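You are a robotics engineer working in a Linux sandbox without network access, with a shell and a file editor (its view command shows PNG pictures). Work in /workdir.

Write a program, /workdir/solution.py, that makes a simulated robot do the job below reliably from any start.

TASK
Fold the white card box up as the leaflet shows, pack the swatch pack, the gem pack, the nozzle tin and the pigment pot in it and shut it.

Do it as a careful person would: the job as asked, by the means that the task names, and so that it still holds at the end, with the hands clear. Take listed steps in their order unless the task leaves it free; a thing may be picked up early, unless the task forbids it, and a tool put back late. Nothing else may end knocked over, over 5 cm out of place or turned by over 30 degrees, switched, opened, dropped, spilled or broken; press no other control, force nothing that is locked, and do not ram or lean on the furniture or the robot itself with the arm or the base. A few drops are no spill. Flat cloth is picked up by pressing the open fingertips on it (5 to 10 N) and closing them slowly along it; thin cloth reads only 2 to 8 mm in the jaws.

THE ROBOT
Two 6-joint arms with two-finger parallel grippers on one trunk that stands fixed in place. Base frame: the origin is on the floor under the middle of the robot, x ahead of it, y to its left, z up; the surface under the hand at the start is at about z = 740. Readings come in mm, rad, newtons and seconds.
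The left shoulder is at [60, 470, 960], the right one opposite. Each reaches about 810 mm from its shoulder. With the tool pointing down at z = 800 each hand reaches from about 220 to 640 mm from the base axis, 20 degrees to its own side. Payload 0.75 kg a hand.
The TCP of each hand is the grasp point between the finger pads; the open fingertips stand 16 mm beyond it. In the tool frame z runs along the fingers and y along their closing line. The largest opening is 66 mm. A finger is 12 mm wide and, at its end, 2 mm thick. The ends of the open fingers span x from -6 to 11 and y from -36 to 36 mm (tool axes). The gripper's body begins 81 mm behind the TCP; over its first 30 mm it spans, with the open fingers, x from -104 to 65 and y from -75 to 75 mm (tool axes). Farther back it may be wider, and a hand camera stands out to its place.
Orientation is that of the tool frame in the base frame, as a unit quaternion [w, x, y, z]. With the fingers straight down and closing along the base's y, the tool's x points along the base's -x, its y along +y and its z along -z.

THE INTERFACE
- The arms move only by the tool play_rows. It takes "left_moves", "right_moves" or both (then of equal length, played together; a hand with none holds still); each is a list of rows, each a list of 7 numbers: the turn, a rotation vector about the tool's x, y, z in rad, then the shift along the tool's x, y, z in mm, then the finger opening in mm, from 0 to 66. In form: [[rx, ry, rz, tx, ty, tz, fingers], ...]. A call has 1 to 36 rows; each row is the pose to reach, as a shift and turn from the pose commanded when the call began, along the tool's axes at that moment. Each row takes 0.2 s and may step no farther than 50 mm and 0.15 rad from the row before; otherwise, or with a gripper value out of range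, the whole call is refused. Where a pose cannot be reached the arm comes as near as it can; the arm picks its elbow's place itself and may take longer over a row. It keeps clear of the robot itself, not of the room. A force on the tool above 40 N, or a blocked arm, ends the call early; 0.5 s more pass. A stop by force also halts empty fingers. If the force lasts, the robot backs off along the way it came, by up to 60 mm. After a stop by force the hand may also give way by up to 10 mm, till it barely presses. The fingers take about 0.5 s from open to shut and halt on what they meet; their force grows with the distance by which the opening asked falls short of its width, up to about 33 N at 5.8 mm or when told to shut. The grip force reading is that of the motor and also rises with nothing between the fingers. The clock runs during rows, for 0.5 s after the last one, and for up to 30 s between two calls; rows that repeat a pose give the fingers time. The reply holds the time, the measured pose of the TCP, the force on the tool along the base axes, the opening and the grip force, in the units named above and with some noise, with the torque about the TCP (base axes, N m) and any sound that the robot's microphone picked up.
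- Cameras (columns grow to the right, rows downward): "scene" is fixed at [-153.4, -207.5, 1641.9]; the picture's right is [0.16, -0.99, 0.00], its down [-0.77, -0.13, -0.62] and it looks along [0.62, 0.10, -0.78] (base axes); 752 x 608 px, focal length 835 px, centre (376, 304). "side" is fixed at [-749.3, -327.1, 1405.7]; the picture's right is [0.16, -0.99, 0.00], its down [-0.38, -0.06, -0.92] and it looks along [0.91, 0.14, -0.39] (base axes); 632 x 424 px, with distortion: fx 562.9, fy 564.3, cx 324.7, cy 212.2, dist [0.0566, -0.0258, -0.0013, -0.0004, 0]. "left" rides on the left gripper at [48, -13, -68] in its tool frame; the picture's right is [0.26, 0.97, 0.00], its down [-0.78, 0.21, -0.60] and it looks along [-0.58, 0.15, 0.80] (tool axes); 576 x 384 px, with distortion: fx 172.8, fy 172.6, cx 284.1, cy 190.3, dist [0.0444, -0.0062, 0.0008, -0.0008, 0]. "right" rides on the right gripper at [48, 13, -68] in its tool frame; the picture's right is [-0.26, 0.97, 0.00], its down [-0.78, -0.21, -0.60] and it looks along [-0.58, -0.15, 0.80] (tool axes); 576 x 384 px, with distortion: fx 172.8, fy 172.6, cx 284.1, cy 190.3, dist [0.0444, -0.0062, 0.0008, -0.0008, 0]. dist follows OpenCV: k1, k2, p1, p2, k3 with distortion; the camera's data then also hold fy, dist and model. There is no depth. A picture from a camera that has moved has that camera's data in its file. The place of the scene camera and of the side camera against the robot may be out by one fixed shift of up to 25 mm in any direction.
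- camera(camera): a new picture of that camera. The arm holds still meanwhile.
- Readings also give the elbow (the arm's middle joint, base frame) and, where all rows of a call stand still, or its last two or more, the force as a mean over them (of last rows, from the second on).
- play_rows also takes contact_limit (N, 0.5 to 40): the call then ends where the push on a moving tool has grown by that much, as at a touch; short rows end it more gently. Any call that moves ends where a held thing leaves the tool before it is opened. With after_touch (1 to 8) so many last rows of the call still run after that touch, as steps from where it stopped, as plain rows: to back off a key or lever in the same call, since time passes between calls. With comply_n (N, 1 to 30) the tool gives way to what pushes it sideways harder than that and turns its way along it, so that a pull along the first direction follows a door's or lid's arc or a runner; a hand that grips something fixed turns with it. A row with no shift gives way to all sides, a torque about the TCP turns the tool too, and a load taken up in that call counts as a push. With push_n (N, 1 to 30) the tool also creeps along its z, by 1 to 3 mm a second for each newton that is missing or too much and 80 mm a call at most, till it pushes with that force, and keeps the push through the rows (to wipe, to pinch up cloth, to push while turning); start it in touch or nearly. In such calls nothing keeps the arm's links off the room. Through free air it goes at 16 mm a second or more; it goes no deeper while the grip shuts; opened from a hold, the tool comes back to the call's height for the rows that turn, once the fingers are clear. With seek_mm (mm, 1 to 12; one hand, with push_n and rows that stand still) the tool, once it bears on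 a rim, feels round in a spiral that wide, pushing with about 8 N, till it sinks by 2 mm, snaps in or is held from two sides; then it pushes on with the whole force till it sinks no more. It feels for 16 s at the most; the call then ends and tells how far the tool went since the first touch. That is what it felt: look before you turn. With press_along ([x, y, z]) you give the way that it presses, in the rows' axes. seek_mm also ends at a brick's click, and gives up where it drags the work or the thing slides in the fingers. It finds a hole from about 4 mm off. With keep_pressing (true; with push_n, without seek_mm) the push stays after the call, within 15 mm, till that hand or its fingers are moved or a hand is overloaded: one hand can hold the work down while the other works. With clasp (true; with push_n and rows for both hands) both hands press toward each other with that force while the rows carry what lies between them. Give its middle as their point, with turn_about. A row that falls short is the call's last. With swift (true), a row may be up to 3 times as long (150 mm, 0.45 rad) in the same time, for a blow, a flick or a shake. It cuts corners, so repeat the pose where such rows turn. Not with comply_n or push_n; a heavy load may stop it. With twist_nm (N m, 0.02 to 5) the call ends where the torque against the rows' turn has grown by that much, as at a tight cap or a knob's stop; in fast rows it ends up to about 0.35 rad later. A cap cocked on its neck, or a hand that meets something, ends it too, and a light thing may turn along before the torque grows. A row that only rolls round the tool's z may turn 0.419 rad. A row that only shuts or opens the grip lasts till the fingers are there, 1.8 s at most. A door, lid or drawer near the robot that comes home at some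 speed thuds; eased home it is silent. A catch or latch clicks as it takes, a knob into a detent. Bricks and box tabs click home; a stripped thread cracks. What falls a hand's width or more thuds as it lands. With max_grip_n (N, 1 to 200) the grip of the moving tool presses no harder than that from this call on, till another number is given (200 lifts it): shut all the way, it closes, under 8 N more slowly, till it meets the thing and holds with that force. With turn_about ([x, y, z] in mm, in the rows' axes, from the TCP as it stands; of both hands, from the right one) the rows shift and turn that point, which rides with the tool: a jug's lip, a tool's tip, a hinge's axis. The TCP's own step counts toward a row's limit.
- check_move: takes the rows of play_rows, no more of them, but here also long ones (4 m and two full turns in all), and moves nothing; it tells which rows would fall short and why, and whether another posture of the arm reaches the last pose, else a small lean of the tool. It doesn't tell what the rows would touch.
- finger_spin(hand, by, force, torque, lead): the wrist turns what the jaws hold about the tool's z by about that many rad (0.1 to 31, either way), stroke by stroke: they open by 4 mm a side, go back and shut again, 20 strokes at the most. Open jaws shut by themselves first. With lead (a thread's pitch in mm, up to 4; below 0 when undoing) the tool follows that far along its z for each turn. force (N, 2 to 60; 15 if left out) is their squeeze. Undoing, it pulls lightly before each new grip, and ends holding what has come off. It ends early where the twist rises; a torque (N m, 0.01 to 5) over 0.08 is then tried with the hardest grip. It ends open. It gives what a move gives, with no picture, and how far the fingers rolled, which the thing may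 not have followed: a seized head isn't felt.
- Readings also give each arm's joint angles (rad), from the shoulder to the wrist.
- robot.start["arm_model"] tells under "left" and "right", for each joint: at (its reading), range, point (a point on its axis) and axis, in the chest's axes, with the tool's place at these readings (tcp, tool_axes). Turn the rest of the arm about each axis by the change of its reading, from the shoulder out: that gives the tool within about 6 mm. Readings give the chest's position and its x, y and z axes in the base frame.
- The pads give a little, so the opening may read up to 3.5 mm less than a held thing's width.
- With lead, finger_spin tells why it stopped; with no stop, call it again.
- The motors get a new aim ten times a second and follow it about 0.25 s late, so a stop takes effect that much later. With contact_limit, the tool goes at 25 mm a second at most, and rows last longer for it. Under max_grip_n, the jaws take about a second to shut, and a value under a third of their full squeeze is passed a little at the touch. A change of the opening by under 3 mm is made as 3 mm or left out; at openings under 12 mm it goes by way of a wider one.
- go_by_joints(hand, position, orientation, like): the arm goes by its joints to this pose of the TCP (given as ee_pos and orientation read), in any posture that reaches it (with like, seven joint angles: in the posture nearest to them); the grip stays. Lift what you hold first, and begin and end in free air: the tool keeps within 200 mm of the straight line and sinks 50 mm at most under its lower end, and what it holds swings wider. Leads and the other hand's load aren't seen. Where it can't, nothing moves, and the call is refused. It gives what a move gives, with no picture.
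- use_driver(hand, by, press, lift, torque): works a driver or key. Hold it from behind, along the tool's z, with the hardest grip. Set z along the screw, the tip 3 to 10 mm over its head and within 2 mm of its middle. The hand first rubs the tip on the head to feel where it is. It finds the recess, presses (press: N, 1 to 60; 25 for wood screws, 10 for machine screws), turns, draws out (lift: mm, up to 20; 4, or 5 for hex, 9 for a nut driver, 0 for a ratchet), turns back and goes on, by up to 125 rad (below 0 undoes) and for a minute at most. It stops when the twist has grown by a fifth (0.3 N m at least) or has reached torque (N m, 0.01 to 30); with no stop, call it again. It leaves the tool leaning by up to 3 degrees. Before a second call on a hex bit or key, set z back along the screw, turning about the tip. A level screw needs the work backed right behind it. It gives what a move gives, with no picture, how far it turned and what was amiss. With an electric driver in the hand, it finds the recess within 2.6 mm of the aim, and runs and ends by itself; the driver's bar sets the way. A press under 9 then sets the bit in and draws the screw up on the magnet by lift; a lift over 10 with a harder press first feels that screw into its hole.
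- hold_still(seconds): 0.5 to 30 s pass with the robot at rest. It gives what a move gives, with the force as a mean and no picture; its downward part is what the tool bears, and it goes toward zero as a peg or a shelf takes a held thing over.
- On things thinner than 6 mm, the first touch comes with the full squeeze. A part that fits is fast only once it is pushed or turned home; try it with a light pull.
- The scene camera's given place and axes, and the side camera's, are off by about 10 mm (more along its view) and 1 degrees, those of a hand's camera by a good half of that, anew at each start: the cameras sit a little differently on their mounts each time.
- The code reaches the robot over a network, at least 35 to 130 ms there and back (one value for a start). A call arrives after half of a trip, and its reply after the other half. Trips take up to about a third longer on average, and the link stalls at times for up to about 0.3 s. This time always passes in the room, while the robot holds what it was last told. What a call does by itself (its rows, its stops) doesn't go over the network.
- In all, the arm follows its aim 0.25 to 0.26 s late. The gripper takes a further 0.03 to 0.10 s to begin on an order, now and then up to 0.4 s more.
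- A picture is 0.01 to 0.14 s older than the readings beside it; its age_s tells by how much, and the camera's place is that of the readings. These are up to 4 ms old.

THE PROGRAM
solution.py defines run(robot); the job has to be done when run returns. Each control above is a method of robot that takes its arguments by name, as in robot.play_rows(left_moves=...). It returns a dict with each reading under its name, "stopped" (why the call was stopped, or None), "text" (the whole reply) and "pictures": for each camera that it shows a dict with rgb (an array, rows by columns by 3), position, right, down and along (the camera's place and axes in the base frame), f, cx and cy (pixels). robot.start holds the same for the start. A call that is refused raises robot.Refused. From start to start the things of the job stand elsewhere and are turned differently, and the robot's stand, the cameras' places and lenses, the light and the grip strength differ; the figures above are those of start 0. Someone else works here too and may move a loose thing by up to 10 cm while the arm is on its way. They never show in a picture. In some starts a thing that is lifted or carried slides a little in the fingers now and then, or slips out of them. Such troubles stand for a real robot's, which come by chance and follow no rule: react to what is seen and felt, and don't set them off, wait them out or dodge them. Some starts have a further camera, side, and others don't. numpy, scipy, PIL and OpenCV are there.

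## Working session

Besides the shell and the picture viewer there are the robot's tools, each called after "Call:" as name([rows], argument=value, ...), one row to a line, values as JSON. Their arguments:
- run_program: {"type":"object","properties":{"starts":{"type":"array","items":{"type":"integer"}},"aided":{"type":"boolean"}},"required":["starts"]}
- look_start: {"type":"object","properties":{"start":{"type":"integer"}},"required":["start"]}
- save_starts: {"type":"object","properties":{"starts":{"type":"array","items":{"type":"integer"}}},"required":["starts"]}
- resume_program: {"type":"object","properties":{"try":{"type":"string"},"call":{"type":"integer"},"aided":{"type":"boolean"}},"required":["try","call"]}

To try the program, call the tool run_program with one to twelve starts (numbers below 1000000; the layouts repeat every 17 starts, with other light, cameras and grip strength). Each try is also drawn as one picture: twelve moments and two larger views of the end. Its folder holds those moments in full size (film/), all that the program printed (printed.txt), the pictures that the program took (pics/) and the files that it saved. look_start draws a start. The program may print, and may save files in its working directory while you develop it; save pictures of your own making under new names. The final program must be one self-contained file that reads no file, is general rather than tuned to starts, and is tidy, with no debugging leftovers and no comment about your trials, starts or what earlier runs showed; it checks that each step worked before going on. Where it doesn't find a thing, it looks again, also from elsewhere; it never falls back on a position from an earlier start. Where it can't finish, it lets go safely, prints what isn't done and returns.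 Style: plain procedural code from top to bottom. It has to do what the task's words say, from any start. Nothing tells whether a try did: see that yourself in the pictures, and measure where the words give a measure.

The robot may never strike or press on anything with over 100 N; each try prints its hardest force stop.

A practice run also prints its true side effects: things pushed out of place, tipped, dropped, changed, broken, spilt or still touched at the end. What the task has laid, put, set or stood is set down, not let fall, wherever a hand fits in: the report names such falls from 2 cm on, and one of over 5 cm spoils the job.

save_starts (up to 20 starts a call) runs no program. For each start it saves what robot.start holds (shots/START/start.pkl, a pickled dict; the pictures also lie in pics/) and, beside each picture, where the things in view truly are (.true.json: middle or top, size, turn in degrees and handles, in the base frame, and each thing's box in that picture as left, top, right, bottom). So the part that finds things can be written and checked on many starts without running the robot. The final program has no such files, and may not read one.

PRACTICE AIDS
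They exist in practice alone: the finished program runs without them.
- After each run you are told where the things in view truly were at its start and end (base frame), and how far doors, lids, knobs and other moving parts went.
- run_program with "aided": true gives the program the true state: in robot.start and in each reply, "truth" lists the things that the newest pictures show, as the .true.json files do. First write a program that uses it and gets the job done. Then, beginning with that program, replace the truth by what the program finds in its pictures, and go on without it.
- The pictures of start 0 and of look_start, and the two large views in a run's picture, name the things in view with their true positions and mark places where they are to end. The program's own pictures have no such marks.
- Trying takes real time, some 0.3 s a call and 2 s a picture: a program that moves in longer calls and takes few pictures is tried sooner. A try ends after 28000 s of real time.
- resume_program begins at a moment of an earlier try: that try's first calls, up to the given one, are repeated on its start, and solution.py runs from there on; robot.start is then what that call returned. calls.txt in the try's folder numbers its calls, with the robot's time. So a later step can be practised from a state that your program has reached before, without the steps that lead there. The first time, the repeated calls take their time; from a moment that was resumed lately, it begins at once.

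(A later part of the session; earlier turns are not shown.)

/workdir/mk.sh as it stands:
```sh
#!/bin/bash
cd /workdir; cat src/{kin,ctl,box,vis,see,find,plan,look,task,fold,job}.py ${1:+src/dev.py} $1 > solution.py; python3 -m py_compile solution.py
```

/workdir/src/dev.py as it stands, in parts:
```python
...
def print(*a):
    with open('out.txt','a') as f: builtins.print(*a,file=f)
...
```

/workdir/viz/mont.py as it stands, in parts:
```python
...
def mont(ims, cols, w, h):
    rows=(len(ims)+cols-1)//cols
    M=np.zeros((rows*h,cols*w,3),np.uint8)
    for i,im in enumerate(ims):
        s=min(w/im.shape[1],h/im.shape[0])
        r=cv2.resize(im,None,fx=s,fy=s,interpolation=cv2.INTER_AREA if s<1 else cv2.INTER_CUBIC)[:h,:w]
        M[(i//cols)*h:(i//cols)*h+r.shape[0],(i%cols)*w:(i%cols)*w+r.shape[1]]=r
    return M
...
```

View /workdir/runs/094_start139/film.png

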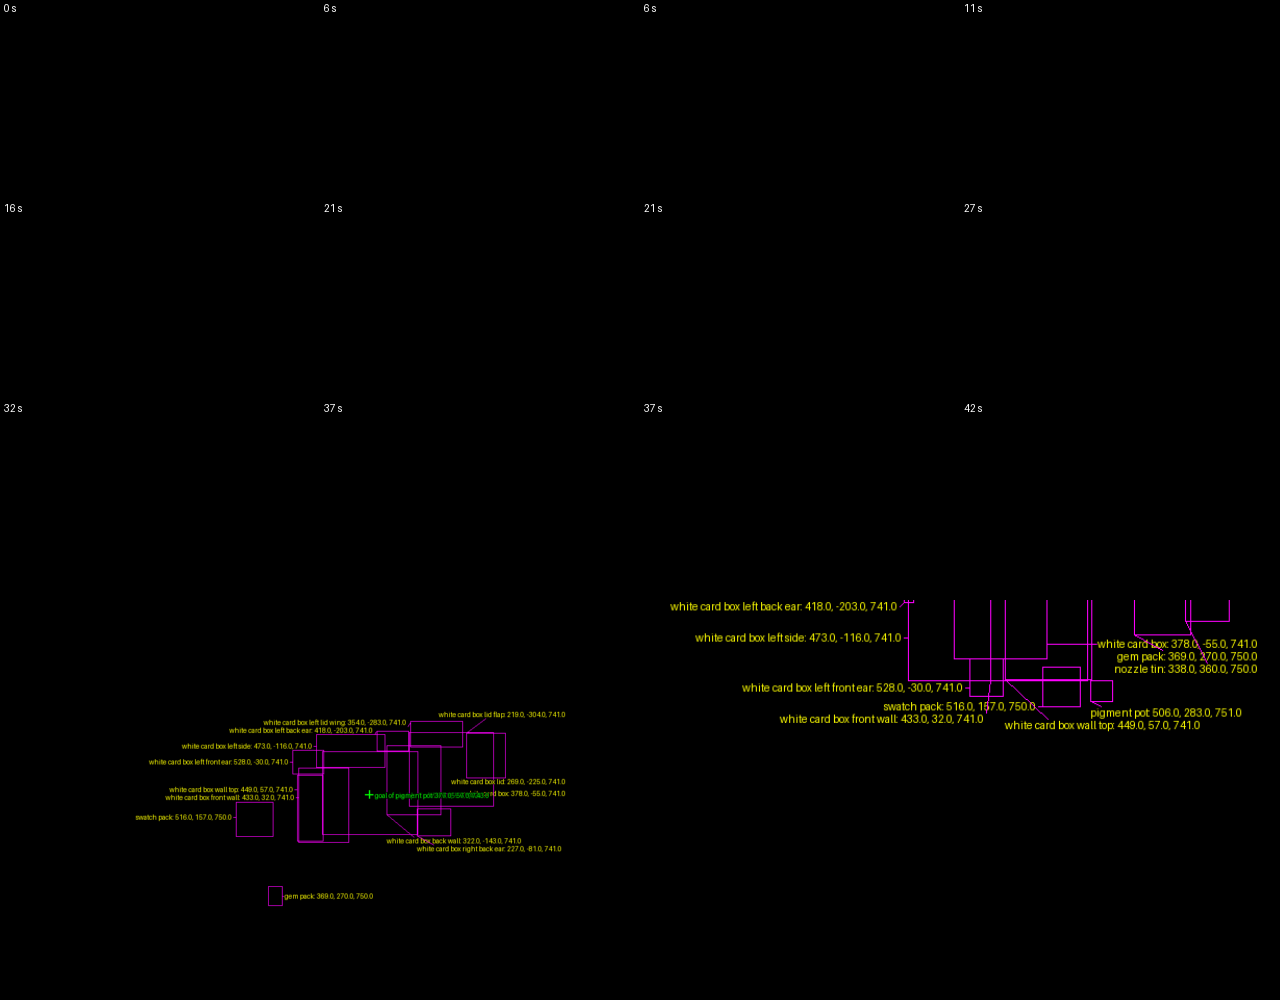

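View /workdir/viz/a.png

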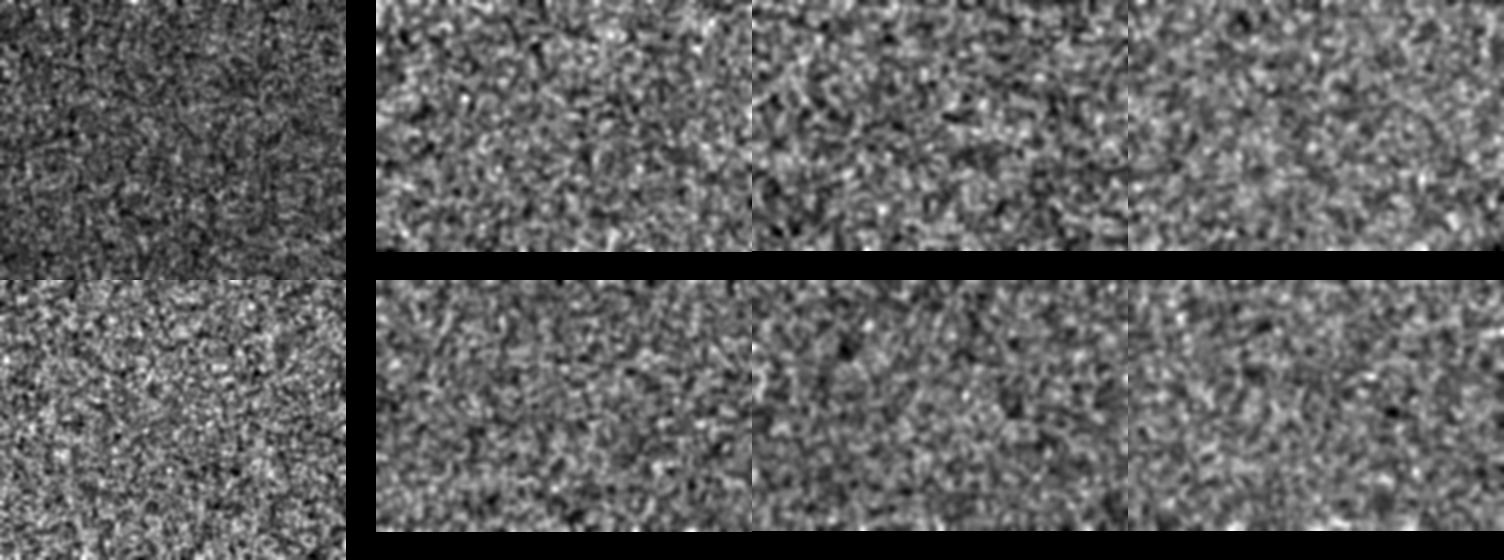

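```bash
cd /workdir && python3 - <<'E'
import glob,cv2,numpy as np
for r in ('094_start139','094_start140'):
    for f in sorted(glob.glob('runs/%s/pics/*left.png'%r)):
        a=cv2.imread(f).max(2); k=np.argwhere(a>20)
        if len(k): print(f,len(k),k[:4].tolist())
E
for s in 141 145; do grep -i -n "force\|stop" runs/094_start$s/calls.txt | head -5 | cut -c1-220; done; head -3 runs/094_start141/calls.txt | cut -c1-200
```

```text
runs/094_start139/pics/021_left.png 196 [[358, 292], [358, 293], [358, 294], [359, 288]]
runs/094_start140/pics/042_left.png 29 [[241, 126], [241, 127], [241, 128], [241, 129]]
1 1.3 s go_by_joints
2 3.2 s go_by_joints
3 4.7 s play_rows
```

```bash
cd /workdir && python3 - <<'E'
import cv2,numpy as np,sys
sys.path.insert(0,'viz'); from mont import mont
T=[]
for f in ('runs/094_start139/pics/021_left.png','runs/094_start140/pics/042_left.png','shots/23/pics/000_scene.png'):
    import glob
    f=f if glob.glob(f) else glob.glob('shots/23/pics/*scene.png')[0]
    a=cv2.imread(f); k=np.argwhere(a.max(2)>20); y,x=k.mean(0).astype(int); print(f,k.min(0),k.max(0),a.max((0,1)))
    T.append(np.clip(a.astype(int)*6,0,255).astype('uint8'))
cv2.imwrite('viz/a.png',mont(T,3,500,380))
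E
```

```text
runs/094_start139/pics/021_left.png [358 286] [373 300] [196 209 102]
runs/094_start140/pics/042_left.png [241 125] [246 130] [31 34 13]
shots/23/pics/000_scene.png [65 37] [77 48] [198 202 180]
```

View /workdir/viz/a.png

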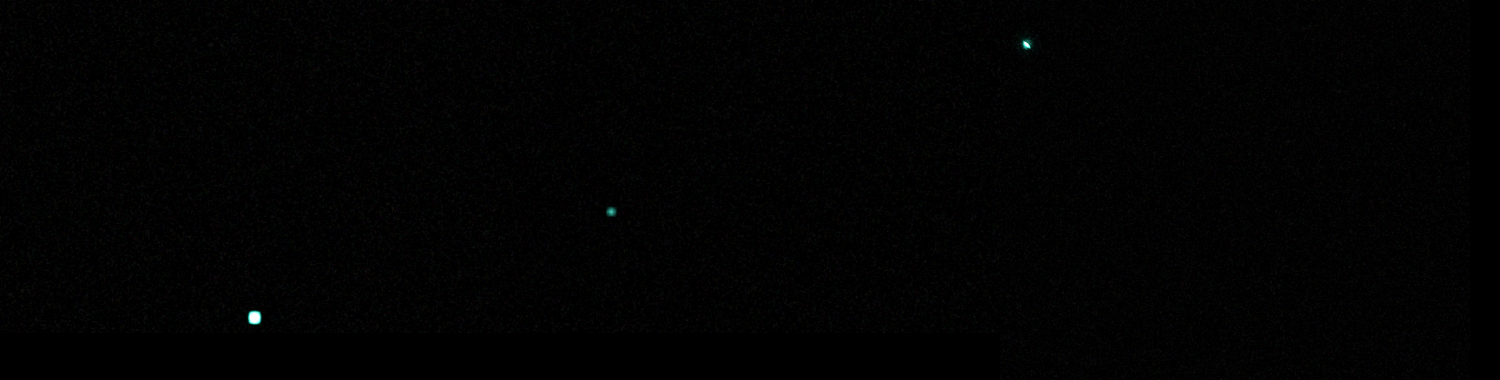

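```bash
cd /workdir && cat > solution.py <<'E'
def run(robot):
    out = []
    for k in range(12):
        for _ in range(1 + k):
            r = robot.hold_still(seconds=30)
        out.append((round(r['clock']), [round(float(robot.camera(camera=c)['pictures'][c]['rgb'].mean()), 1) for c in ('scene', 'left')]))
    print(out)
E
```

```text
(no output)
```

Call:
resume_program(try="094_start139", call=43)

```text
start 139: the program ran to its end; ended at 2427 s after 102 calls; force stops 0; side effects: none; picture: runs/095_start139/film.png
truly, at the start (base frame, mm): white card box middle [378.0, -55.0, 741.0], turned 147.0 degrees; swatch pack middle [516.0, 157.0, 750.0], turned 5.0 degrees; white card box inside top [377.0, -57.0, 743.0], turned 147.0 degrees; gem pack middle [369.0, 270.0, 750.0], turned 121.0 degrees; nozzle tin middle [338.0, 360.0, 750.0], turned 124.0 degrees; pigment pot middle [506.0, 283.0, 751.0], turned -110.0 degrees; white card box right side middle [282.0, 5.0, 741.0], turned to -0.0 degrees (shut 90.0, open 0.0); white card box right back ear middle [227.0, -81.0, 741.0], turned to 0.0 degrees (shut 90.0, open 0.0); white card box back wall middle [322.0, -143.0, 741.0], turned to -0.0 degrees (shut 90.0, open 0.0); white card box right front ear middle [338.0, 92.0, 741.0], turned to -0.0 degrees (shut 90.0, open 0.0); white card box front wall middle [433.0, 32.0, 741.0], turned to -0.0 degrees (shut 90.0, open 0.0); white card box right lid wing middle [181.0, -173.0, 741.0], turned to 0.0 degrees (shut 90.0, open 0.0); white card box wall top middle [449.0, 57.0, 741.0], turned to -0.0 degrees (shut 90.0, open 0.0); white card box lid middle [269.0, -225.0, 741.0], turned to -0.0 degrees (shut 90.0, open 0.0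); white card box left side middle [473.0, -116.0, 741.0], turned to -0.0 degrees (shut 90.0, open 0.0); white card box left back ear middle [418.0, -203.0, 741.0], turned to 0.0 degrees (shut 90.0, open 0.0)
truly, at the end (base frame, mm): white card box middle [378.0, -55.0, 741.0], turned 147.0 degrees; swatch pack middle [516.0, 157.0, 750.0], turned 5.0 degrees; white card box inside top [377.0, -57.0, 743.0], turned 147.0 degrees; gem pack middle [369.0, 270.0, 750.0], turned 121.0 degrees; nozzle tin middle [338.0, 360.0, 750.0], turned 124.0 degrees; pigment pot middle [506.0, 283.0, 751.0], turned -110.0 degrees; white card box left back ear middle [418.0, -203.0, 741.0], turned to 0.0 degrees (shut 90.0, open 0.0); white card box left side middle [473.0, -116.0, 741.0], turned to -0.0 degrees (shut 90.0, open 0.0); white card box left lid wing middle [354.0, -283.0, 741.0], turned to 0.0 degrees (shut 90.0, open 0.0); white card box back wall middle [322.0, -143.0, 741.0], turned to -0.0 degrees (shut 90.0, open 0.0); white card box left front ear middle [528.0, -30.0, 741.0], turned to -0.0 degrees (shut 90.0, open 0.0); white card box lid middle [269.0, -225.0, 741.0], turned to -0.0 degrees (shut 90.0, open 0.0); white card box front wall middle [433.0, 32.0, 741.0], turned to -0.0 degrees (shut 90.0, open 0.0); white card box lid flap middle [219.0, -304.0, 741.0], turned to 0.0 degrees (shut 90.0, open 0.0); white card box wall top middle [449.0, 57.0, 741.0], turned to -0.0 degrees (shut 90.0, open 0.0); white card box right back ear middle [227.0, -81.0, 741.0], turned to 0.0 degrees (shut 90.0, open 0.0)
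truly, parts that move: white card box right side turns from 90 (shut) to 0 (open) degrees: -0 at the start, -0 to -0 on the way, -0 at the end; white card box right back ear turns from 90 (shut) to 0 (open) degrees: 0 at the start, 0 to 0 on the way, 0 at the end; white card box back wall turns from 90 (shut) to 0 (open) degrees: -0 at the start, -0 to -0 on the way, -0 at the end; white card box right front ear turns from 90 (shut) to 0 (open) degrees: -0 at the start, -0 to -0 on the way, -0 at the end; white card box front wall turns from 90 (shut) to 0 (open) degrees: -0 at the start, -0 to -0 on the way, -0 at the end; white card box right lid wing turns from 90 (shut) to 0 (open) degrees: 0 at the start, 0 to 0 on the way, 0 at the end; white card box wall top turns from 90 (shut) to 0 (open) degrees: -0 at the start, -0 to -0 on the way, -0 at the end; white card box lid turns from 90 (shut) to 0 (open) degrees: -0 at the start, -0 to -0 on the way, -0 at the end
[(72, [0.5, 0.4]), (134, [0.5, 0.4]), (226, [0.5, 0.4]), (348, [0.5, 0.4]), (501, [0.5, 0.4]), (684, [0.5, 0.4]), (898, [0.5, 0.4]), (1143, [0.5, 0.4]), (1418, [0.5, 0.4]), (1724, [0.5, 0.4]), (2060, [0.5, 0.4]), (2426, [0.5, 0.4])]
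```

```bash
cd /workdir && ./mk.sh && cmp solution.py old/solution_093.py && echo same
```

```text
same
```

Call:
run_program(starts=[148,149,150,151,152,153,154,155,156,157,158,159])

```text
start 148: the program ran to its end; ended at 267 s after 86 calls; force stops 0; side effects: none; picture: runs/096_start148/film.png
truly, at the start (base frame, mm): white card box middle [286.0, -304.0, 741.0], turned 118.0 degrees; swatch pack middle [359.0, -69.0, 750.0], turned -8.0 degrees; white card box inside top [285.0, -305.0, 743.0], turned 118.0 degrees; gem pack middle [521.0, -199.0, 750.0], turned -26.0 degrees; nozzle tin middle [476.0, 36.0, 750.0], turned 62.0 degrees; pigment pot middle [424.0, 100.0, 751.0], turned -35.0 degrees; white card box front wall middle [378.0, -256.0, 741.0], turned to -0.0 degrees (shut 90.0, open 0.0); white card box wall top middle [404.0, -242.0, 741.0], turned to -0.0 degrees (shut 90.0, open 0.0); white card box right front ear middle [325.0, -156.0, 741.0], turned to -0.0 degrees (shut 90.0, open 0.0); white card box inner wall middle [430.0, -229.0, 741.0], turned to -0.0 degrees (shut 90.0, open 0.0); white card box left front ear middle [429.0, -357.0, 741.0], turned to -0.0 degrees (shut 90.0, open 0.0); white card box left side middle [338.0, -404.0, 741.0], turned to -0.0 degrees (shut 90.0, open 0.0); box leaflet middle [501.0, -502.0, 873.0], turned -149.0 degrees; white card box right side middle [234.0, -204.0, 741.0], turned to -0.0 degrees (shut 90.0, open 0.0); white card box back wall middle [195.0, -352.0, 741.0], turned to -0.0 degrees (shut 90.0, open 0.0); white card box left back ear middle [247.0, -451.0, 741.0], turned to 0.0 degrees (shut 90.0, open 0.0)
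truly, at the end (base frame, mm): white card box middle [286.0, -304.0, 741.0], turned 118.0 degrees; swatch pack middle [359.0, -69.0, 750.0], turned -8.0 degrees; white card box inside top [285.0, -305.0, 743.0], turned 118.0 degrees; gem pack middle [521.0, -199.0, 750.0], turned -26.0 degrees; nozzle tin middle [476.0, 36.0, 750.0], turned 62.0 degrees; pigment pot middle [424.0, 100.0, 751.0], turned -35.0 degrees; white card box lid middle [108.0, -397.0, 741.0], turned to 0.0 degrees (shut 90.0, open 0.0); white card box back wall middle [195.0, -352.0, 741.0], turned to -0.0 degrees (shut 90.0, open 0.0); white card box left lid wing middle [152.0, -489.0, 741.0], turned to 0.0 degrees (shut 90.0, open 0.0); white card box left back ear middle [247.0, -451.0, 741.0], turned to 0.0 degrees (shut 90.0, open 0.0); white card box right back ear middle [143.0, -251.0, 741.0], turned to 0.0 degrees (shut 90.0, open 0.0); white card box left side middle [338.0, -404.0, 741.0], turned to -0.0 degrees (shut 90.0, open 0.0); white card box right side middle [234.0, -204.0, 741.0], turned to -0.0 degrees (shut 90.0, open 0.0); white card box front wall middle [378.0, -256.0, 741.0], turned to -0.0 degrees (shut 90.0, open 0.0); white card box left front ear middle [429.0, -357.0, 741.0], turned to -0.0 degrees (shut 90.0, open 0.0); white card box right front ear middle [325.0, -156.0, 741.0], turned to -0.0 degrees (shut 90.0, open 0.0)
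truly, parts that move: white card box front wall turns from 90 (shut) to 0 (open) degrees: -0 at the start, -0 to -0 on the way, -0 at the end; white card box wall top turns from 90 (shut) to 0 (open) degrees: -0 at the start, -0 to -0 on the way, -0 at the end; white card box right front ear turns from 90 (shut) to 0 (open) degrees: -0 at the start, -0 to -0 on the way, -0 at the end; white card box inner wall turns from 90 (shut) to 0 (open) degrees: -0 at the start, -0 to -0 on the way, -0 at the end; white card box left front ear turns from 90 (shut) to 0 (open) degrees: -0 at the start, -0 to -0 on the way, -0 at the end; white card box left side turns from 90 (shut) to 0 (open) degrees: -0 at the start, -0 to -0 on the way, -0 at the end; white card box right side turns from 90 (shut) to 0 (open) degrees: -0 at the start, -0 to -0 on the way, -0 at the end; white card box back wall turns from 90 (shut) to 0 (open) degrees: -0 at the start, -0 to -0 on the way, -0 at the end
Looking again: right hand out of reach, approached as far as the arm can row 26 (row 26: the arm would meet the robot's body; short by 1.0 mm and 0.14 rad)
Looking again: right hand out of reach, approached as far as the arm can row 24 (row 24: the arm would meet the robot's body; short by 2.0 mm and 0.157 rad)
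Looking again: right hand out of reach, approached as far as the arm can row 31 (row 31: the arm would meet the robot's body; short by 2.0 mm and 0.122 rad)
Stopped: the cameras do not show the flat box. Not done: find the box and the items; bring the box within reach; fold up the sides; fold in the ears; fold and lock the front wall; fold the wings, the flap and the lid; pack the four items; shut the box.

start 149: the program ran to its end; ended at 1551 s after 771 calls; force stops 0; side effects: none; picture: runs/096_start149/film.png
truly, at the start (base frame, mm): white card box middle [418.0, -43.0, 741.0], turned -179.0 degrees; swatch pack middle [376.0, 310.0, 750.0], turned -46.0 degrees; white card box inside top [418.0, -45.0, 743.0], turned -179.0 degrees; gem pack middle [572.0, 283.0, 750.0], turned 88.0 degrees; nozzle tin middle [460.0, 364.0, 750.0], turned -5.0 degrees; pigment pot middle [583.0, 115.0, 751.0], turned -2.0 degrees; white card box right side middle [305.0, -45.0, 741.0], turned to -0.0 degrees (shut 90.0, open 0.0); white card box right front ear middle [304.0, 58.0, 741.0], turned to -0.0 degrees (shut 90.0, open 0.0); white card box right back ear middle [307.0, -148.0, 741.0], turned to 0.0 degrees (shut 90.0, open 0.0); white card box inner wall middle [416.0, 119.0, 741.0], turned to -0.0 degrees (shut 90.0, open 0.0); white card box front wall middle [417.0, 60.0, 741.0], turned to -0.0 degrees (shut 90.0, open 0.0); white card box wall top middle [416.0, 90.0, 741.0], turned to -0.0 degrees (shut 90.0, open 0.0); white card box back wall middle [420.0, -147.0, 741.0], turned to -0.0 degrees (shut 90.0, open 0.0); white card box right lid wing middle [319.0, -249.0, 741.0], turned to 0.0 degrees (shut 90.0, open 0.0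); white card box left front ear middle [530.0, 61.0, 741.0], turned to -0.0 degrees (shut 90.0, open 0.0); white card box left side middle [531.0, -42.0, 741.0], turned to -0.0 degrees (shut 90.0, open 0.0)
truly, at the end (base frame, mm): white card box middle [397.0, 10.0, 741.0], turned -171.0 degrees; swatch pack middle [369.0, -22.0, 753.0], turned 98.0 degrees; white card box inside top [397.0, 8.0, 743.0], turned -171.0 degrees; gem pack middle [433.0, -18.0, 753.0], turned 99.0 degrees; nozzle tin middle [424.0, 46.0, 753.0], turned 73.0 degrees; pigment pot middle [360.0, 41.0, 754.0], turned 138.0 degrees; white card box wall top middle [386.0, 82.0, 795.0], turned to 89.7 degrees (shut 90.0, open 0.0); white card box front wall middle [386.0, 86.0, 768.0], turned to 89.5 degrees (shut 90.0, open 0.0); white card box right front ear middle [329.0, 74.0, 768.0], turned to 89.6 degrees (shut 90.0, open 0.0); white card box right back ear middle [351.0, -71.0, 768.0], turned to 90.3 degrees (shut 90.0, open 0.0); white card box inner wall middle [387.0, 79.0, 768.0], turned to 89.5 degrees (shut 90.0, open 0.0); white card box lid flap middle [387.0, 75.0, 770.0], turned to 87.5 degrees (shut 90.0, open 0.0); white card box left front ear middle [443.0, 91.0, 768.0], turned to 89.6 degrees (shut 90.0, open 0.0)
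truly, parts that move: white card box right side turns from 90 (shut) to 0 (open) degrees: -0 at the start, -0.1 to 141 on the way, 89.4 at the end; white card box right front ear turns from 90 (shut) to 0 (open) degrees: -0 at the start, -13.2 to 153.5 on the way, 89.6 at the end; white card box right back ear turns from 90 (shut) to 0 (open) degrees: 0 at the start, -13.1 to 159 on the way, 90.3 at the end; white card box inner wall turns from 90 (shut) to 0 (open) degrees: -0 at the start, -0 to 126.6 on the way, 89.5 at the end; white card box front wall turns from 90 (shut) to 0 (open) degrees: -0 at the start, -0.1 to 90.6 on the way, 89.5 at the end; white card box wall top turns from 90 (shut) to 0 (open) degrees: -0 at the start, -0 to 90.8 on the way, 89.7 at the end; white card box back wall turns from 90 (shut) to 0 (open) degrees: -0 at the start, -0.7 to 90.5 on the way, 88.5 at the end; white card box right lid wing turns from 90 (shut) to 0 (open) degrees: 0 at the start, 0 to 151.5 on the way, 88 at the end
Trying again: the jaws have lost the edge of the right side
The box is folded, packed and shut.

start 150: the program ran to its end; ended at 1792 s after 907 calls; force stops 1, the hardest at 40 N; side effects: none; picture: runs/096_start150/film.png
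truly, at the start (base frame, mm): white card box middle [342.0, -120.0, 741.0], turned 169.0 degrees; swatch pack middle [649.0, 262.0, 750.0], turned -148.0 degrees; white card box inside top [342.0, -121.0, 743.0], turned 169.0 degrees; gem pack middle [554.0, -161.0, 750.0], turned 10.0 degrees; nozzle tin middle [471.0, 156.0, 750.0], turned 85.0 degrees; pigment pot middle [513.0, 97.0, 751.0], turned 121.0 degrees; white card box right side middle [231.0, -98.0, 741.0], turned to -0.0 degrees (shut 90.0, open 0.0); white card box front wall middle [362.0, -18.0, 741.0], turned to -0.0 degrees (shut 90.0, open 0.0); white card box back wall middle [322.0, -221.0, 741.0], turned to -0.0 degrees (shut 90.0, open 0.0); white card box left side middle [453.0, -142.0, 741.0], turned to -0.0 degrees (shut 90.0, open 0.0); white card box wall top middle [368.0, 11.0, 741.0], turned to -0.0 degrees (shut 90.0, open 0.0); white card box right front ear middle [251.0, 3.0, 741.0], turned to -0.0 degrees (shut 90.0, open 0.0); white card box right back ear middle [212.0, -198.0, 741.0], turned to 0.0 degrees (shut 90.0, open 0.0); white card box inner wall middle [374.0, 40.0, 741.0], turned to -0.0 degrees (shut 90.0, open 0.0); white card box left front ear middle [473.0, -41.0, 741.0], turned to -0.0 degrees (shut 90.0, open 0.0); white card box left back ear middle [433.0, -242.0, 741.0], turned to 0.0 degrees (shut 90.0, open 0.0)
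truly, at the end (base frame, mm): white card box middle [410.0, 23.0, 741.0], turned 173.0 degrees; swatch pack middle [371.0, 0.0, 753.0], turned 83.0 degrees; white card box inside top [410.0, 21.0, 743.0], turned 173.0 degrees; gem pack middle [436.0, -14.0, 753.0], turned 83.0 degrees; nozzle tin middle [444.0, 46.0, 753.0], turned 154.0 degrees; pigment pot middle [380.0, 62.0, 754.0], turned 76.0 degrees; box leaflet middle [544.0, -399.0, 873.0], turned -137.0 degrees; white card box wall top middle [419.0, 96.0, 795.0], turned to 89.0 degrees (shut 90.0, open 0.0); white card box right front ear middle [362.0, 103.0, 768.0], turned to 89.6 degrees (shut 90.0, open 0.0); white card box front wall middle [420.0, 99.0, 768.0], turned to 89.5 degrees (shut 90.0, open 0.0); white card box inner wall middle [419.0, 92.0, 768.0], turned to 90.2 degrees (shut 90.0, open 0.0); white card box lid flap middle [418.0, 88.0, 769.0], turned to 87.1 degrees (shut 90.0, open 0.0)
truly, parts that move: white card box right side turns from 90 (shut) to 0 (open) degrees: -0 at the start, -0 to 138.6 on the way, 89.4 at the end; white card box front wall turns from 90 (shut) to 0 (open) degrees: -0 at the start, -0.1 to 94.7 on the way, 89.5 at the end; white card box back wall turns from 90 (shut) to 0 (open) degrees: -0 at the start, -0.3 to 90.5 on the way, 88.5 at the end; white card box left side turns from 90 (shut) to 0 (open) degrees: -0 at the start, -0 to 137.9 on the way, 89.5 at the end; white card box wall top turns from 90 (shut) to 0 (open) degrees: -0 at the start, -0.2 to 89.9 on the way, 89 at the end; white card box right front ear turns from 90 (shut) to 0 (open) degrees: -0 at the start, -8.2 to 147.9 on the way, 89.6 at the end; white card box right back ear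 turns from 90 (shut) to 0 (open) degrees: 0 at the start, -8.1 to 154.4 on the way, 89.5 at the end; white card box inner wall turns from 90 (shut) to 0 (open) degrees: -0 at the start, -0 to 120.6 on the way, 90.2 at the end
Trying again: stopped in row 9 (left hand): the force on the tool passed its limit at 40 N (the readings are from after the stop); the commanded pose is now the measured one
Trying again: the jaws have lost the edge of the left side
Trying again: the jaws have lost the edge of the left side
Trying again: the jaws have lost the edge of the left lid wing
The box is folded, packed and shut.

start 151: the program ran to its end; ended at 1535 s after 762 calls; force stops 1, the hardest at 40 N; side effects: none; picture: runs/096_start151/film.png
truly, at the start (base frame, mm): white card box middle [344.0, -46.0, 741.0], turned 159.0 degrees; swatch pack middle [460.0, 326.0, 750.0], turned 59.0 degrees; white card box inside top [344.0, -48.0, 743.0], turned 159.0 degrees; gem pack middle [286.0, 392.0, 750.0], turned 149.0 degrees; nozzle tin middle [339.0, 286.0, 750.0], turned -130.0 degrees; pigment pot middle [245.0, 239.0, 751.0], turned -39.0 degrees; white card box right side middle [239.0, -6.0, 741.0], turned to -0.0 degrees (shut 90.0, open 0.0); white card box right front ear middle [275.0, 90.0, 741.0], turned to -0.0 degrees (shut 90.0, open 0.0); white card box front wall middle [381.0, 50.0, 741.0], turned to -0.0 degrees (shut 90.0, open 0.0); white card box wall top middle [392.0, 78.0, 741.0], turned to -0.0 degrees (shut 90.0, open 0.0); white card box inner wall middle [402.0, 106.0, 741.0], turned to -0.0 degrees (shut 90.0, open 0.0); white card box right back ear middle [202.0, -102.0, 741.0], turned to 0.0 degrees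 (shut 90.0, open 0.0); white card box back wall middle [308.0, -143.0, 741.0], turned to -0.0 degrees (shut 90.0, open 0.0); white card box left side middle [450.0, -87.0, 741.0], turned to -0.0 degrees (shut 90.0, open 0.0); white card box left front ear middle [487.0, 9.0, 741.0], turned to -0.0 degrees (shut 90.0, open 0.0); white card box left back ear middle [414.0, -182.0, 741.0], turned to 0.0 degrees (shut 90.0, open 0.0)
truly, at the end (base frame, mm): white card box middle [370.0, 10.0, 741.0], turned -173.0 degrees; swatch pack middle [341.0, -23.0, 753.0], turned -83.0 degrees; white card box inside top [370.0, 8.0, 743.0], turned -173.0 degrees; gem pack middle [405.0, -19.0, 753.0], turned -83.0 degrees; nozzle tin middle [398.0, 41.0, 753.0], turned 78.0 degrees; pigment pot middle [332.0, 43.0, 754.0], turned -131.0 degrees; white card box wall top middle [362.0, 83.0, 794.0], turned to 91.6 degrees (shut 90.0, open 0.0); white card box front wall middle [361.0, 86.0, 768.0], turned to 89.5 degrees (shut 90.0, open 0.0); white card box right front ear middle [305.0, 77.0, 768.0], turned to 89.6 degrees (shut 90.0, open 0.0); white card box inner wall middle [362.0, 79.0, 768.0], turned to 87.6 degrees (shut 90.0, open 0.0); white card box lid flap middle [363.0, 75.0, 770.0], turned to 86.6 degrees (shut 90.0, open 0.0); white card box left front ear middle [419.0, 90.0, 768.0], turned to 89.6 degrees (shut 90.0, open 0.0); white card box right back ear middle [321.0, -69.0, 768.0], turned to 89.5 degrees (shut 90.0, open 0.0)
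truly, parts that move: white card box right side turns from 90 (shut) to 0 (open) degrees: -0 at the start, -0 to 137.7 on the way, 89.5 at the end; white card box right front ear turns from 90 (shut) to 0 (open) degrees: -0 at the start, -6.4 to 156.7 on the way, 89.6 at the end; white card box front wall turns from 90 (shut) to 0 (open) degrees: -0 at the start, -0.1 to 92.5 on the way, 89.5 at the end; white card box wall top turns from 90 (shut) to 0 (open) degrees: -0 at the start, -0 to 92.9 on the way, 91.6 at the end; white card box inner wall turns from 90 (shut) to 0 (open) degrees: -0 at the start, -0.2 to 121.4 on the way, 87.6 at the end; white card box right back ear turns from 90 (shut) to 0 (open) degrees: 0 at the start, -6.3 to 153.7 on the way, 89.5 at the end; white card box back wall turns from 90 (shut) to 0 (open) degrees: -0 at the start, -0.1 to 90.5 on the way, 87.7 at the end; white card box left side turns from 90 (shut) to 0 (open) degrees: -0 at the start, -0 to 141.7 on the way, 89.5 at the end
Trying again: stopped in row 1 (right hand): the force on the tool passed its limit at 40 N (the readings are from after the stop); the commanded pose is now the measured one
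Trying again: the jaws have lost the edge of the left side
Trying again: the jaws have lost the edge of the left lid wing
The box is folded, packed and shut.

start 152: the program ran to its end; ended at 1527 s after 772 calls; force stops 0; side effects: none; picture: runs/096_start152/film.png
truly, at the start (base frame, mm): white card box middle [436.0, -70.0, 741.0], turned 174.0 degrees; swatch pack middle [414.0, 391.0, 750.0], turned -36.0 degrees; white card box inside top [435.0, -71.0, 743.0], turned 174.0 degrees; gem pack middle [484.0, 255.0, 750.0], turned 94.0 degrees; nozzle tin middle [304.0, 198.0, 750.0], turned -73.0 degrees; pigment pot middle [379.0, 287.0, 751.0], turned 8.0 degrees; white card box right side middle [323.0, -59.0, 741.0], turned to -0.0 degrees (shut 90.0, open 0.0); white card box right front ear middle [333.0, 43.0, 741.0], turned to -0.0 degrees (shut 90.0, open 0.0); white card box right back ear middle [313.0, -161.0, 741.0], turned to 0.0 degrees (shut 90.0, open 0.0); white card box front wall middle [446.0, 33.0, 741.0], turned to -0.0 degrees (shut 90.0, open 0.0); white card box back wall middle [426.0, -172.0, 741.0], turned to -0.0 degrees (shut 90.0, open 0.0); white card box wall top middle [448.0, 63.0, 741.0], turned to -0.0 degrees (shut 90.0, open 0.0); white card box inner wall middle [451.0, 92.0, 741.0], turned to -0.0 degrees (shut 90.0, open 0.0); white card box left side middle [548.0, -81.0, 741.0], turned to -0.0 degrees (shut 90.0, open 0.0); white card box right lid wing middle [314.0, -263.0, 741.0], turned to 0.0 degrees (shut 90.0, open 0.0); white card box left front ear middle [558.0, 22.0, 741.0], turned to -0.0 degrees (shut 90.0, open 0.0)
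truly, at the end (base frame, mm): white card box middle [402.0, 1.0, 741.0], turned 177.0 degrees; swatch pack middle [370.0, -26.0, 753.0], turned 87.0 degrees; white card box inside top [402.0, -1.0, 743.0], turned 177.0 degrees; gem pack middle [435.0, -36.0, 753.0], turned 87.0 degrees; nozzle tin middle [438.0, 27.0, 753.0], turned -33.0 degrees; pigment pot middle [372.0, 36.0, 754.0], turned 114.0 degrees; white card box wall top middle [406.0, 74.0, 794.0], turned to 92.3 degrees (shut 90.0, open 0.0); white card box right front ear middle [349.0, 77.0, 768.0], turned to 89.6 degrees (shut 90.0, open 0.0); white card box front wall middle [406.0, 77.0, 768.0], turned to 89.5 degrees (shut 90.0, open 0.0); white card box inner wall middle [406.0, 70.0, 768.0], turned to 86.9 degrees (shut 90.0, open 0.0)
truly, parts that move: white card box right side turns from 90 (shut) to 0 (open) degrees: -0 at the start, -0 to 139.2 on the way, 89.6 at the end; white card box right front ear turns from 90 (shut) to 0 (open) degrees: -0 at the start, -9.5 to 156.5 on the way, 89.6 at the end; white card box right back ear turns from 90 (shut) to 0 (open) degrees: 0 at the start, -9.5 to 157.7 on the way, 89.5 at the end; white card box front wall turns from 90 (shut) to 0 (open) degrees: -0 at the start, -0.1 to 95 on the way, 89.5 at the end; white card box back wall turns from 90 (shut) to 0 (open) degrees: -0 at the start, -0.1 to 90.6 on the way, 87.4 at the end; white card box wall top turns from 90 (shut) to 0 (open) degrees: -0 at the start, -0 to 93.8 on the way, 92.3 at the end; white card box inner wall turns from 90 (shut) to 0 (open) degrees: -0 at the start, -0.3 to 121.3 on the way, 86.9 at the end; white card box left side turns from 90 (shut) to 0 (open) degrees: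 -0 at the start, -0 to 139.9 on the way, 89.6 at the end
Trying again: stopped in row 4 (left hand): the held thing left the tool; the commanded pose is now the measured one
The box is folded, packed and shut.

start 153: the program ran to its end; ended at 1722 s after 863 calls; force stops 0; side effects: none; picture: runs/096_start153/film.png
truly, at the start (base frame, mm): white card box middle [376.0, -154.0, 741.0], turned 130.0 degrees; swatch pack middle [675.0, -155.0, 750.0], turned 0.0 degrees; white card box inside top [374.0, -155.0, 743.0], turned 130.0 degrees; gem pack middle [556.0, 192.0, 750.0], turned 32.0 degrees; nozzle tin middle [426.0, 114.0, 750.0], turned -16.0 degrees; pigment pot middle [614.0, 122.0, 751.0], turned 143.0 degrees; white card box back wall middle [296.0, -220.0, 741.0], turned to -0.0 degrees (shut 90.0, open 0.0); white card box left side middle [448.0, -241.0, 741.0], turned to -0.0 degrees (shut 90.0, open 0.0); white card box left back ear middle [369.0, -307.0, 741.0], turned to 0.0 degrees (shut 90.0, open 0.0); white card box front wall middle [455.0, -88.0, 741.0], turned to -0.0 degrees (shut 90.0, open 0.0); white card box right side middle [303.0, -67.0, 741.0], turned to -0.0 degrees (shut 90.0, open 0.0); white card box right back ear middle [225.0, -133.0, 741.0], turned to 0.0 degrees (shut 90.0, open 0.0); white card box left front ear middle [527.0, -176.0, 741.0], turned to -0.0 degrees (shut 90.0, open 0.0); white card box wall top middle [478.0, -69.0, 741.0], turned to -0.0 degrees (shut 90.0, open 0.0); white card box lid middle [221.0, -283.0, 741.0], turned to 0.0 degrees (shut 90.0, open 0.0); white card box left lid wing middle [284.0, -364.0, 741.0], turned to 0.0 degrees (shut 90.0, open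 0.0)
truly, at the end (base frame, mm): white card box middle [398.0, 7.0, 741.0], turned -179.0 degrees; swatch pack middle [366.0, -23.0, 753.0], turned 91.0 degrees; white card box inside top [398.0, 6.0, 743.0], turned -179.0 degrees; gem pack middle [429.0, -25.0, 753.0], turned -88.0 degrees; nozzle tin middle [426.0, 36.0, 753.0], turned -111.0 degrees; pigment pot middle [365.0, 40.0, 754.0], turned -85.0 degrees; box leaflet middle [524.0, -460.0, 873.0], turned -154.0 degrees; white card box wall top middle [396.0, 81.0, 794.0], turned to 92.9 degrees (shut 90.0, open 0.0); white card box right front ear middle [339.0, 80.0, 768.0], turned to 89.6 degrees (shut 90.0, open 0.0); white card box front wall middle [396.0, 84.0, 768.0], turned to 89.5 degrees (shut 90.0, open 0.0); white card box inner wall middle [397.0, 77.0, 768.0], turned to 86.3 degrees (shut 90.0, open 0.0); white card box lid flap middle [397.0, 72.0, 768.0], turned to 85.9 degrees (shut 90.0, open 0.0); white card box right back ear middle [342.0, -67.0, 768.0], turned to 89.5 degrees (shut 90.0, open 0.0)
truly, parts that move: white card box back wall turns from 90 (shut) to 0 (open) degrees: -0 at the start, -0.6 to 90.5 on the way, 87.7 at the end; white card box left side turns from 90 (shut) to 0 (open) degrees: -0 at the start, -0 to 141.8 on the way, 89.7 at the end; white card box left back ear turns from 90 (shut) to 0 (open) degrees: 0 at the start, -11.7 to 161.3 on the way, 90 at the end; white card box front wall turns from 90 (shut) to 0 (open) degrees: -0 at the start, -0.1 to 96.6 on the way, 89.5 at the end; white card box right side turns from 90 (shut) to 0 (open) degrees: -0 at the start, -0 to 144 on the way, 89.7 at the end; white card box right back ear turns from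 90 (shut) to 0 (open) degrees: 0 at the start, -20.8 to 154.3 on the way, 89.5 at the end; white card box left front ear turns from 90 (shut) to 0 (open) degrees: -0 at the start, -11.5 to 160.5 on the way, 89.6 at the end; white card box wall top turns from 90 (shut) to 0 (open) degrees: -0 at the start, -0 to 94.2 on the way, 92.9 at the end
Trying again: the jaws have lost the edge of the left side
The box is folded, packed and shut.

start 154: the program ran to its end; ended at 2036 s after 984 calls; force stops 0; side effects: none; picture: runs/096_start154/film.png
truly, at the start (base frame, mm): white card box middle [295.0, -124.0, 741.0], turned 122.0 degrees; swatch pack middle [549.0, 33.0, 750.0], turned -81.0 degrees; white card box inside top [294.0, -125.0, 743.0], turned 122.0 degrees; gem pack middle [694.0, 204.0, 750.0], turned -44.0 degrees; nozzle tin middle [624.0, 91.0, 750.0], turned 75.0 degrees; pigment pot middle [484.0, 101.0, 751.0], turned -91.0 degrees; white card box front wall middle [383.0, -69.0, 741.0], turned to -0.0 degrees (shut 90.0, open 0.0); white card box wall top middle [408.0, -53.0, 741.0], turned to -0.0 degrees (shut 90.0, open 0.0); white card box left side middle [356.0, -220.0, 741.0], turned to -0.0 degrees (shut 90.0, open 0.0); white card box left front ear middle [442.0, -165.0, 741.0], turned to -0.0 degrees (shut 90.0, open 0.0); white card box inner wall middle [433.0, -38.0, 741.0], turned to -0.0 degrees (shut 90.0, open 0.0); white card box right side middle [235.0, -28.0, 741.0], turned to -0.0 degrees (shut 90.0, open 0.0); white card box back wall middle [208.0, -179.0, 741.0], turned to -0.0 degrees (shut 90.0, open 0.0); white card box right front ear middle [322.0, 26.0, 741.0], turned to -0.0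 degrees (shut 90.0, open 0.0); white card box left back ear middle [269.0, -274.0, 741.0], turned to 0.0 degrees (shut 90.0, open 0.0); white card box lid middle [125.0, -231.0, 741.0], turned to -0.0 degrees (shut 90.0, open 0.0)
truly, at the end (base frame, mm): white card box middle [414.0, 35.0, 741.0], turned 172.0 degrees; swatch pack middle [376.0, 11.0, 753.0], turned 82.0 degrees; white card box inside top [414.0, 34.0, 743.0], turned 172.0 degrees; gem pack middle [440.0, -2.0, 753.0], turned -99.0 degrees; nozzle tin middle [447.0, 58.0, 753.0], turned -7.0 degrees; pigment pot middle [388.0, 71.0, 754.0], turned -74.0 degrees; box leaflet middle [564.0, -345.0, 873.0], turned -142.0 degrees; white card box wall top middle [425.0, 108.0, 794.0], turned to 91.7 degrees (shut 90.0, open 0.0); white card box right front ear middle [368.0, 116.0, 768.0], turned to 89.6 degrees (shut 90.0, open 0.0); white card box front wall middle [425.0, 111.0, 768.0], turned to 89.5 degrees (shut 90.0, open 0.0); white card box inner wall middle [424.0, 104.0, 768.0], turned to 87.6 degrees (shut 90.0, open 0.0); white card box lid flap middle [423.0, 100.0, 770.0], turned to 86.5 degrees (shut 90.0, open 0.0); white card box left front ear middle [481.0, 100.0, 768.0], turned to 89.6 degrees (shut 90.0, open 0.0)
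truly, parts that move: white card box front wall turns from 90 (shut) to 0 (open) degrees: -0 at the start, -0.1 to 96 on the way, 89.5 at the end; white card box wall top turns from 90 (shut) to 0 (open) degrees: -0 at the start, -0.3 to 92.9 on the way, 91.7 at the end; white card box left side turns from 90 (shut) to 0 (open) degrees: -0 at the start, -0 to 142.8 on the way, 89.5 at the end; white card box left front ear turns from 90 (shut) to 0 (open) degrees: -0 at the start, -13.5 to 159.5 on the way, 89.6 at the end; white card box inner wall turns from 90 (shut) to 0 (open) degrees: -0 at the start, -0 to 120.7 on the way, 87.6 at the end; white card box right side turns from 90 (shut) to 0 (open) degrees: -0 at the start, -0 to 139 on the way, 89.5 at the end; white card box back wall turns from 90 (shut) to 0 (open) degrees: -0 at the start, -0.3 to 90.5 on the way, 87.6 at the end; white card box right front ear turns from 90 (shut) to 0 (open) degrees: -0 at the start, -7.8 to 154.3 on the way, 89.6 at the end
Looking again: right hand out of reach, approached as far as the arm can row 11 (row 11: the arm would meet the robot's body; short by 7.0 mm and 0.105 rad)
Looking again: right hand out of reach, approached as far as the arm can row 9 (row 9: the arm would meet the robot's body; short by 5.0 mm and 0.07 rad)
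Trying again: the jaws have lost the edge of the right lid wing
The box is folded, packed and shut.

start 155: the program ran to its end; ended at 1535 s after 784 calls; force stops 0; side effects: none; picture: runs/096_start155/film.png
truly, at the start (base frame, mm): white card box middle [333.0, -16.0, 741.0], turned -174.0 degrees; swatch pack middle [479.0, 303.0, 750.0], turned 127.0 degrees; white card box inside top [334.0, -17.0, 743.0], turned -174.0 degrees; gem pack middle [392.0, 244.0, 750.0], turned 106.0 degrees; nozzle tin middle [434.0, 425.0, 750.0], turned 4.0 degrees; pigment pot middle [266.0, 395.0, 751.0], turned -124.0 degrees; white card box front wall middle [324.0, 87.0, 741.0], turned to -0.0 degrees (shut 90.0, open 0.0); white card box wall top middle [321.0, 117.0, 741.0], turned to -0.0 degrees (shut 90.0, open 0.0); white card box right front ear middle [211.0, 76.0, 741.0], turned to -0.0 degrees (shut 90.0, open 0.0); white card box right side middle [221.0, -26.0, 741.0], turned to -0.0 degrees (shut 90.0, open 0.0); white card box inner wall middle [318.0, 146.0, 741.0], turned to -0.0 degrees (shut 90.0, open 0.0); white card box left front ear middle [436.0, 97.0, 741.0], turned to -0.0 degrees (shut 90.0, open 0.0); white card box left side middle [446.0, -5.0, 741.0], turned to -0.0 degrees (shut 90.0, open 0.0); white card box back wall middle [343.0, -118.0, 741.0], turned to -0.0 degrees (shut 90.0, open 0.0); white card box right back ear middle [231.0, -128.0, 741.0], turned to 0.0 degrees (shut 90.0, open 0.0); white card box left back ear middle [456.0, -107.0, 741.0], turned to 0.0 degrees (shut 90.0, open 0.0)
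truly, at the end (base frame, mm): white card box middle [388.0, 16.0, 741.0], turned -163.0 degrees; swatch pack middle [367.0, -23.0, 753.0], turned -73.0 degrees; white card box inside top [388.0, 14.0, 743.0], turned -163.0 degrees; gem pack middle [427.0, -7.0, 753.0], turned -73.0 degrees; nozzle tin middle [410.0, 52.0, 753.0], turned 96.0 degrees; pigment pot middle [345.0, 41.0, 754.0], turned 166.0 degrees; white card box wall top middle [365.0, 86.0, 795.0], turned to 89.8 degrees (shut 90.0, open 0.0); white card box front wall middle [364.0, 89.0, 768.0], turned to 89.5 degrees (shut 90.0, open 0.0); white card box left front ear middle [420.0, 103.0, 768.0], turned to 89.6 degrees (shut 90.0, open 0.0); white card box inner wall middle [367.0, 82.0, 768.0], turned to 89.4 degrees (shut 90.0, open 0.0); white card box lid flap middle [368.0, 78.0, 771.0], turned to 86.7 degrees (shut 90.0, open 0.0); white card box right front ear middle [311.0, 69.0, 768.0], turned to 89.6 degrees (shut 90.0, open 0.0); white card box right back ear middle [355.0, -72.0, 768.0], turned to 89.5 degrees (shut 90.0, open 0.0)
truly, parts that move: white card box front wall turns from 90 (shut) to 0 (open) degrees: -0 at the start, -0.1 to 91.8 on the way, 89.5 at the end; white card box wall top turns from 90 (shut) to 0 (open) degrees: -0 at the start, -0 to 90.5 on the way, 89.8 at the end; white card box right front ear turns from 90 (shut) to 0 (open) degrees: -0 at the start, -9.6 to 155.3 on the way, 89.6 at the end; white card box right side turns from 90 (shut) to 0 (open) degrees: -0 at the start, -0 to 139.3 on the way, 89.3 at the end; white card box inner wall turns from 90 (shut) to 0 (open) degrees: -0 at the start, -0 to 120.5 on the way, 89.4 at the end; white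 card box left front ear turns from 90 (shut) to 0 (open) degrees: -0 at the start, -7.3 to 157.3 on the way, 89.6 at the end; white card box left side turns from 90 (shut) to 0 (open) degrees: -0 at the start, -0 to 139.9 on the way, 89.4 at the end; white card box back wall turns from 90 (shut) to 0 (open) degrees: -0 at the start, -0.1 to 90.5 on the way, 87.6 at the end
Trying again: the jaws have lost the edge of the left side
Trying again: stopped in row 5 (left hand): the held thing left the tool; the commanded pose is now the measured one
Trying again: the gem pack is not in the jaws
The box is folded, packed and shut.

start 156: the program ran to its end; ended at 1808 s after 911 calls; force stops 1, the hardest at 45 N; side effects: none; picture: runs/096_start156/film.png
truly, at the start (base frame, mm): white card box middle [378.0, -55.0, 741.0], turned 147.0 degrees; swatch pack middle [516.0, 157.0, 750.0], turned 5.0 degrees; white card box inside top [377.0, -57.0, 743.0], turned 147.0 degrees; gem pack middle [369.0, 270.0, 750.0], turned 121.0 degrees; nozzle tin middle [338.0, 360.0, 750.0], turned 124.0 degrees; pigment pot middle [506.0, 283.0, 751.0], turned -110.0 degrees; white card box right side middle [282.0, 5.0, 741.0], turned to -0.0 degrees (shut 90.0, open 0.0); white card box right back ear middle [227.0, -81.0, 741.0], turned to 0.0 degrees (shut 90.0, open 0.0); white card box right front ear middle [338.0, 92.0, 741.0], turned to -0.0 degrees (shut 90.0, open 0.0); white card box back wall middle [322.0, -143.0, 741.0], turned to -0.0 degrees (shut 90.0, open 0.0); white card box front wall middle [433.0, 32.0, 741.0], turned to -0.0 degrees (shut 90.0, open 0.0); white card box wall top middle [449.0, 57.0, 741.0], turned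 to -0.0 degrees (shut 90.0, open 0.0); white card box inner wall middle [465.0, 82.0, 741.0], turned to -0.0 degrees (shut 90.0, open 0.0); white card box right lid wing middle [181.0, -173.0, 741.0], turned to 0.0 degrees (shut 90.0, open 0.0); white card box left side middle [473.0, -116.0, 741.0], turned to -0.0 degrees (shut 90.0, open 0.0); white card box lid middle [269.0, -225.0, 741.0], turned to -0.0 degrees (shut 90.0, open 0.0)
truly, at the end (base frame, mm): white card box middle [398.0, -1.0, 741.0], turned 177.0 degrees; swatch pack middle [363.0, -25.0, 753.0], turned 87.0 degrees; white card box inside top [398.0, -3.0, 743.0], turned 177.0 degrees; gem pack middle [430.0, -35.0, 753.0], turned -93.0 degrees; nozzle tin middle [432.0, 25.0, 753.0], turned -128.0 degrees; pigment pot middle [367.0, 35.0, 754.0], turned -129.0 degrees; white card box wall top middle [402.0, 73.0, 795.0], turned to 89.0 degrees (shut 90.0, open 0.0); white card box right front ear middle [345.0, 75.0, 768.0], turned to 89.6 degrees (shut 90.0, open 0.0); white card box right back ear middle [337.0, -71.0, 768.0], turned to 89.6 degrees (shut 90.0, open 0.0); white card box front wall middle [402.0, 76.0, 768.0], turned to 89.5 degrees (shut 90.0, open 0.0); white card box back wall middle [394.0, -78.0, 768.0], turned to 87.8 degrees (shut 90.0, open 0.0); white card box inner wall middle [402.0, 69.0, 768.0], turned to 90.2 degrees (shut 90.0, open 0.0)
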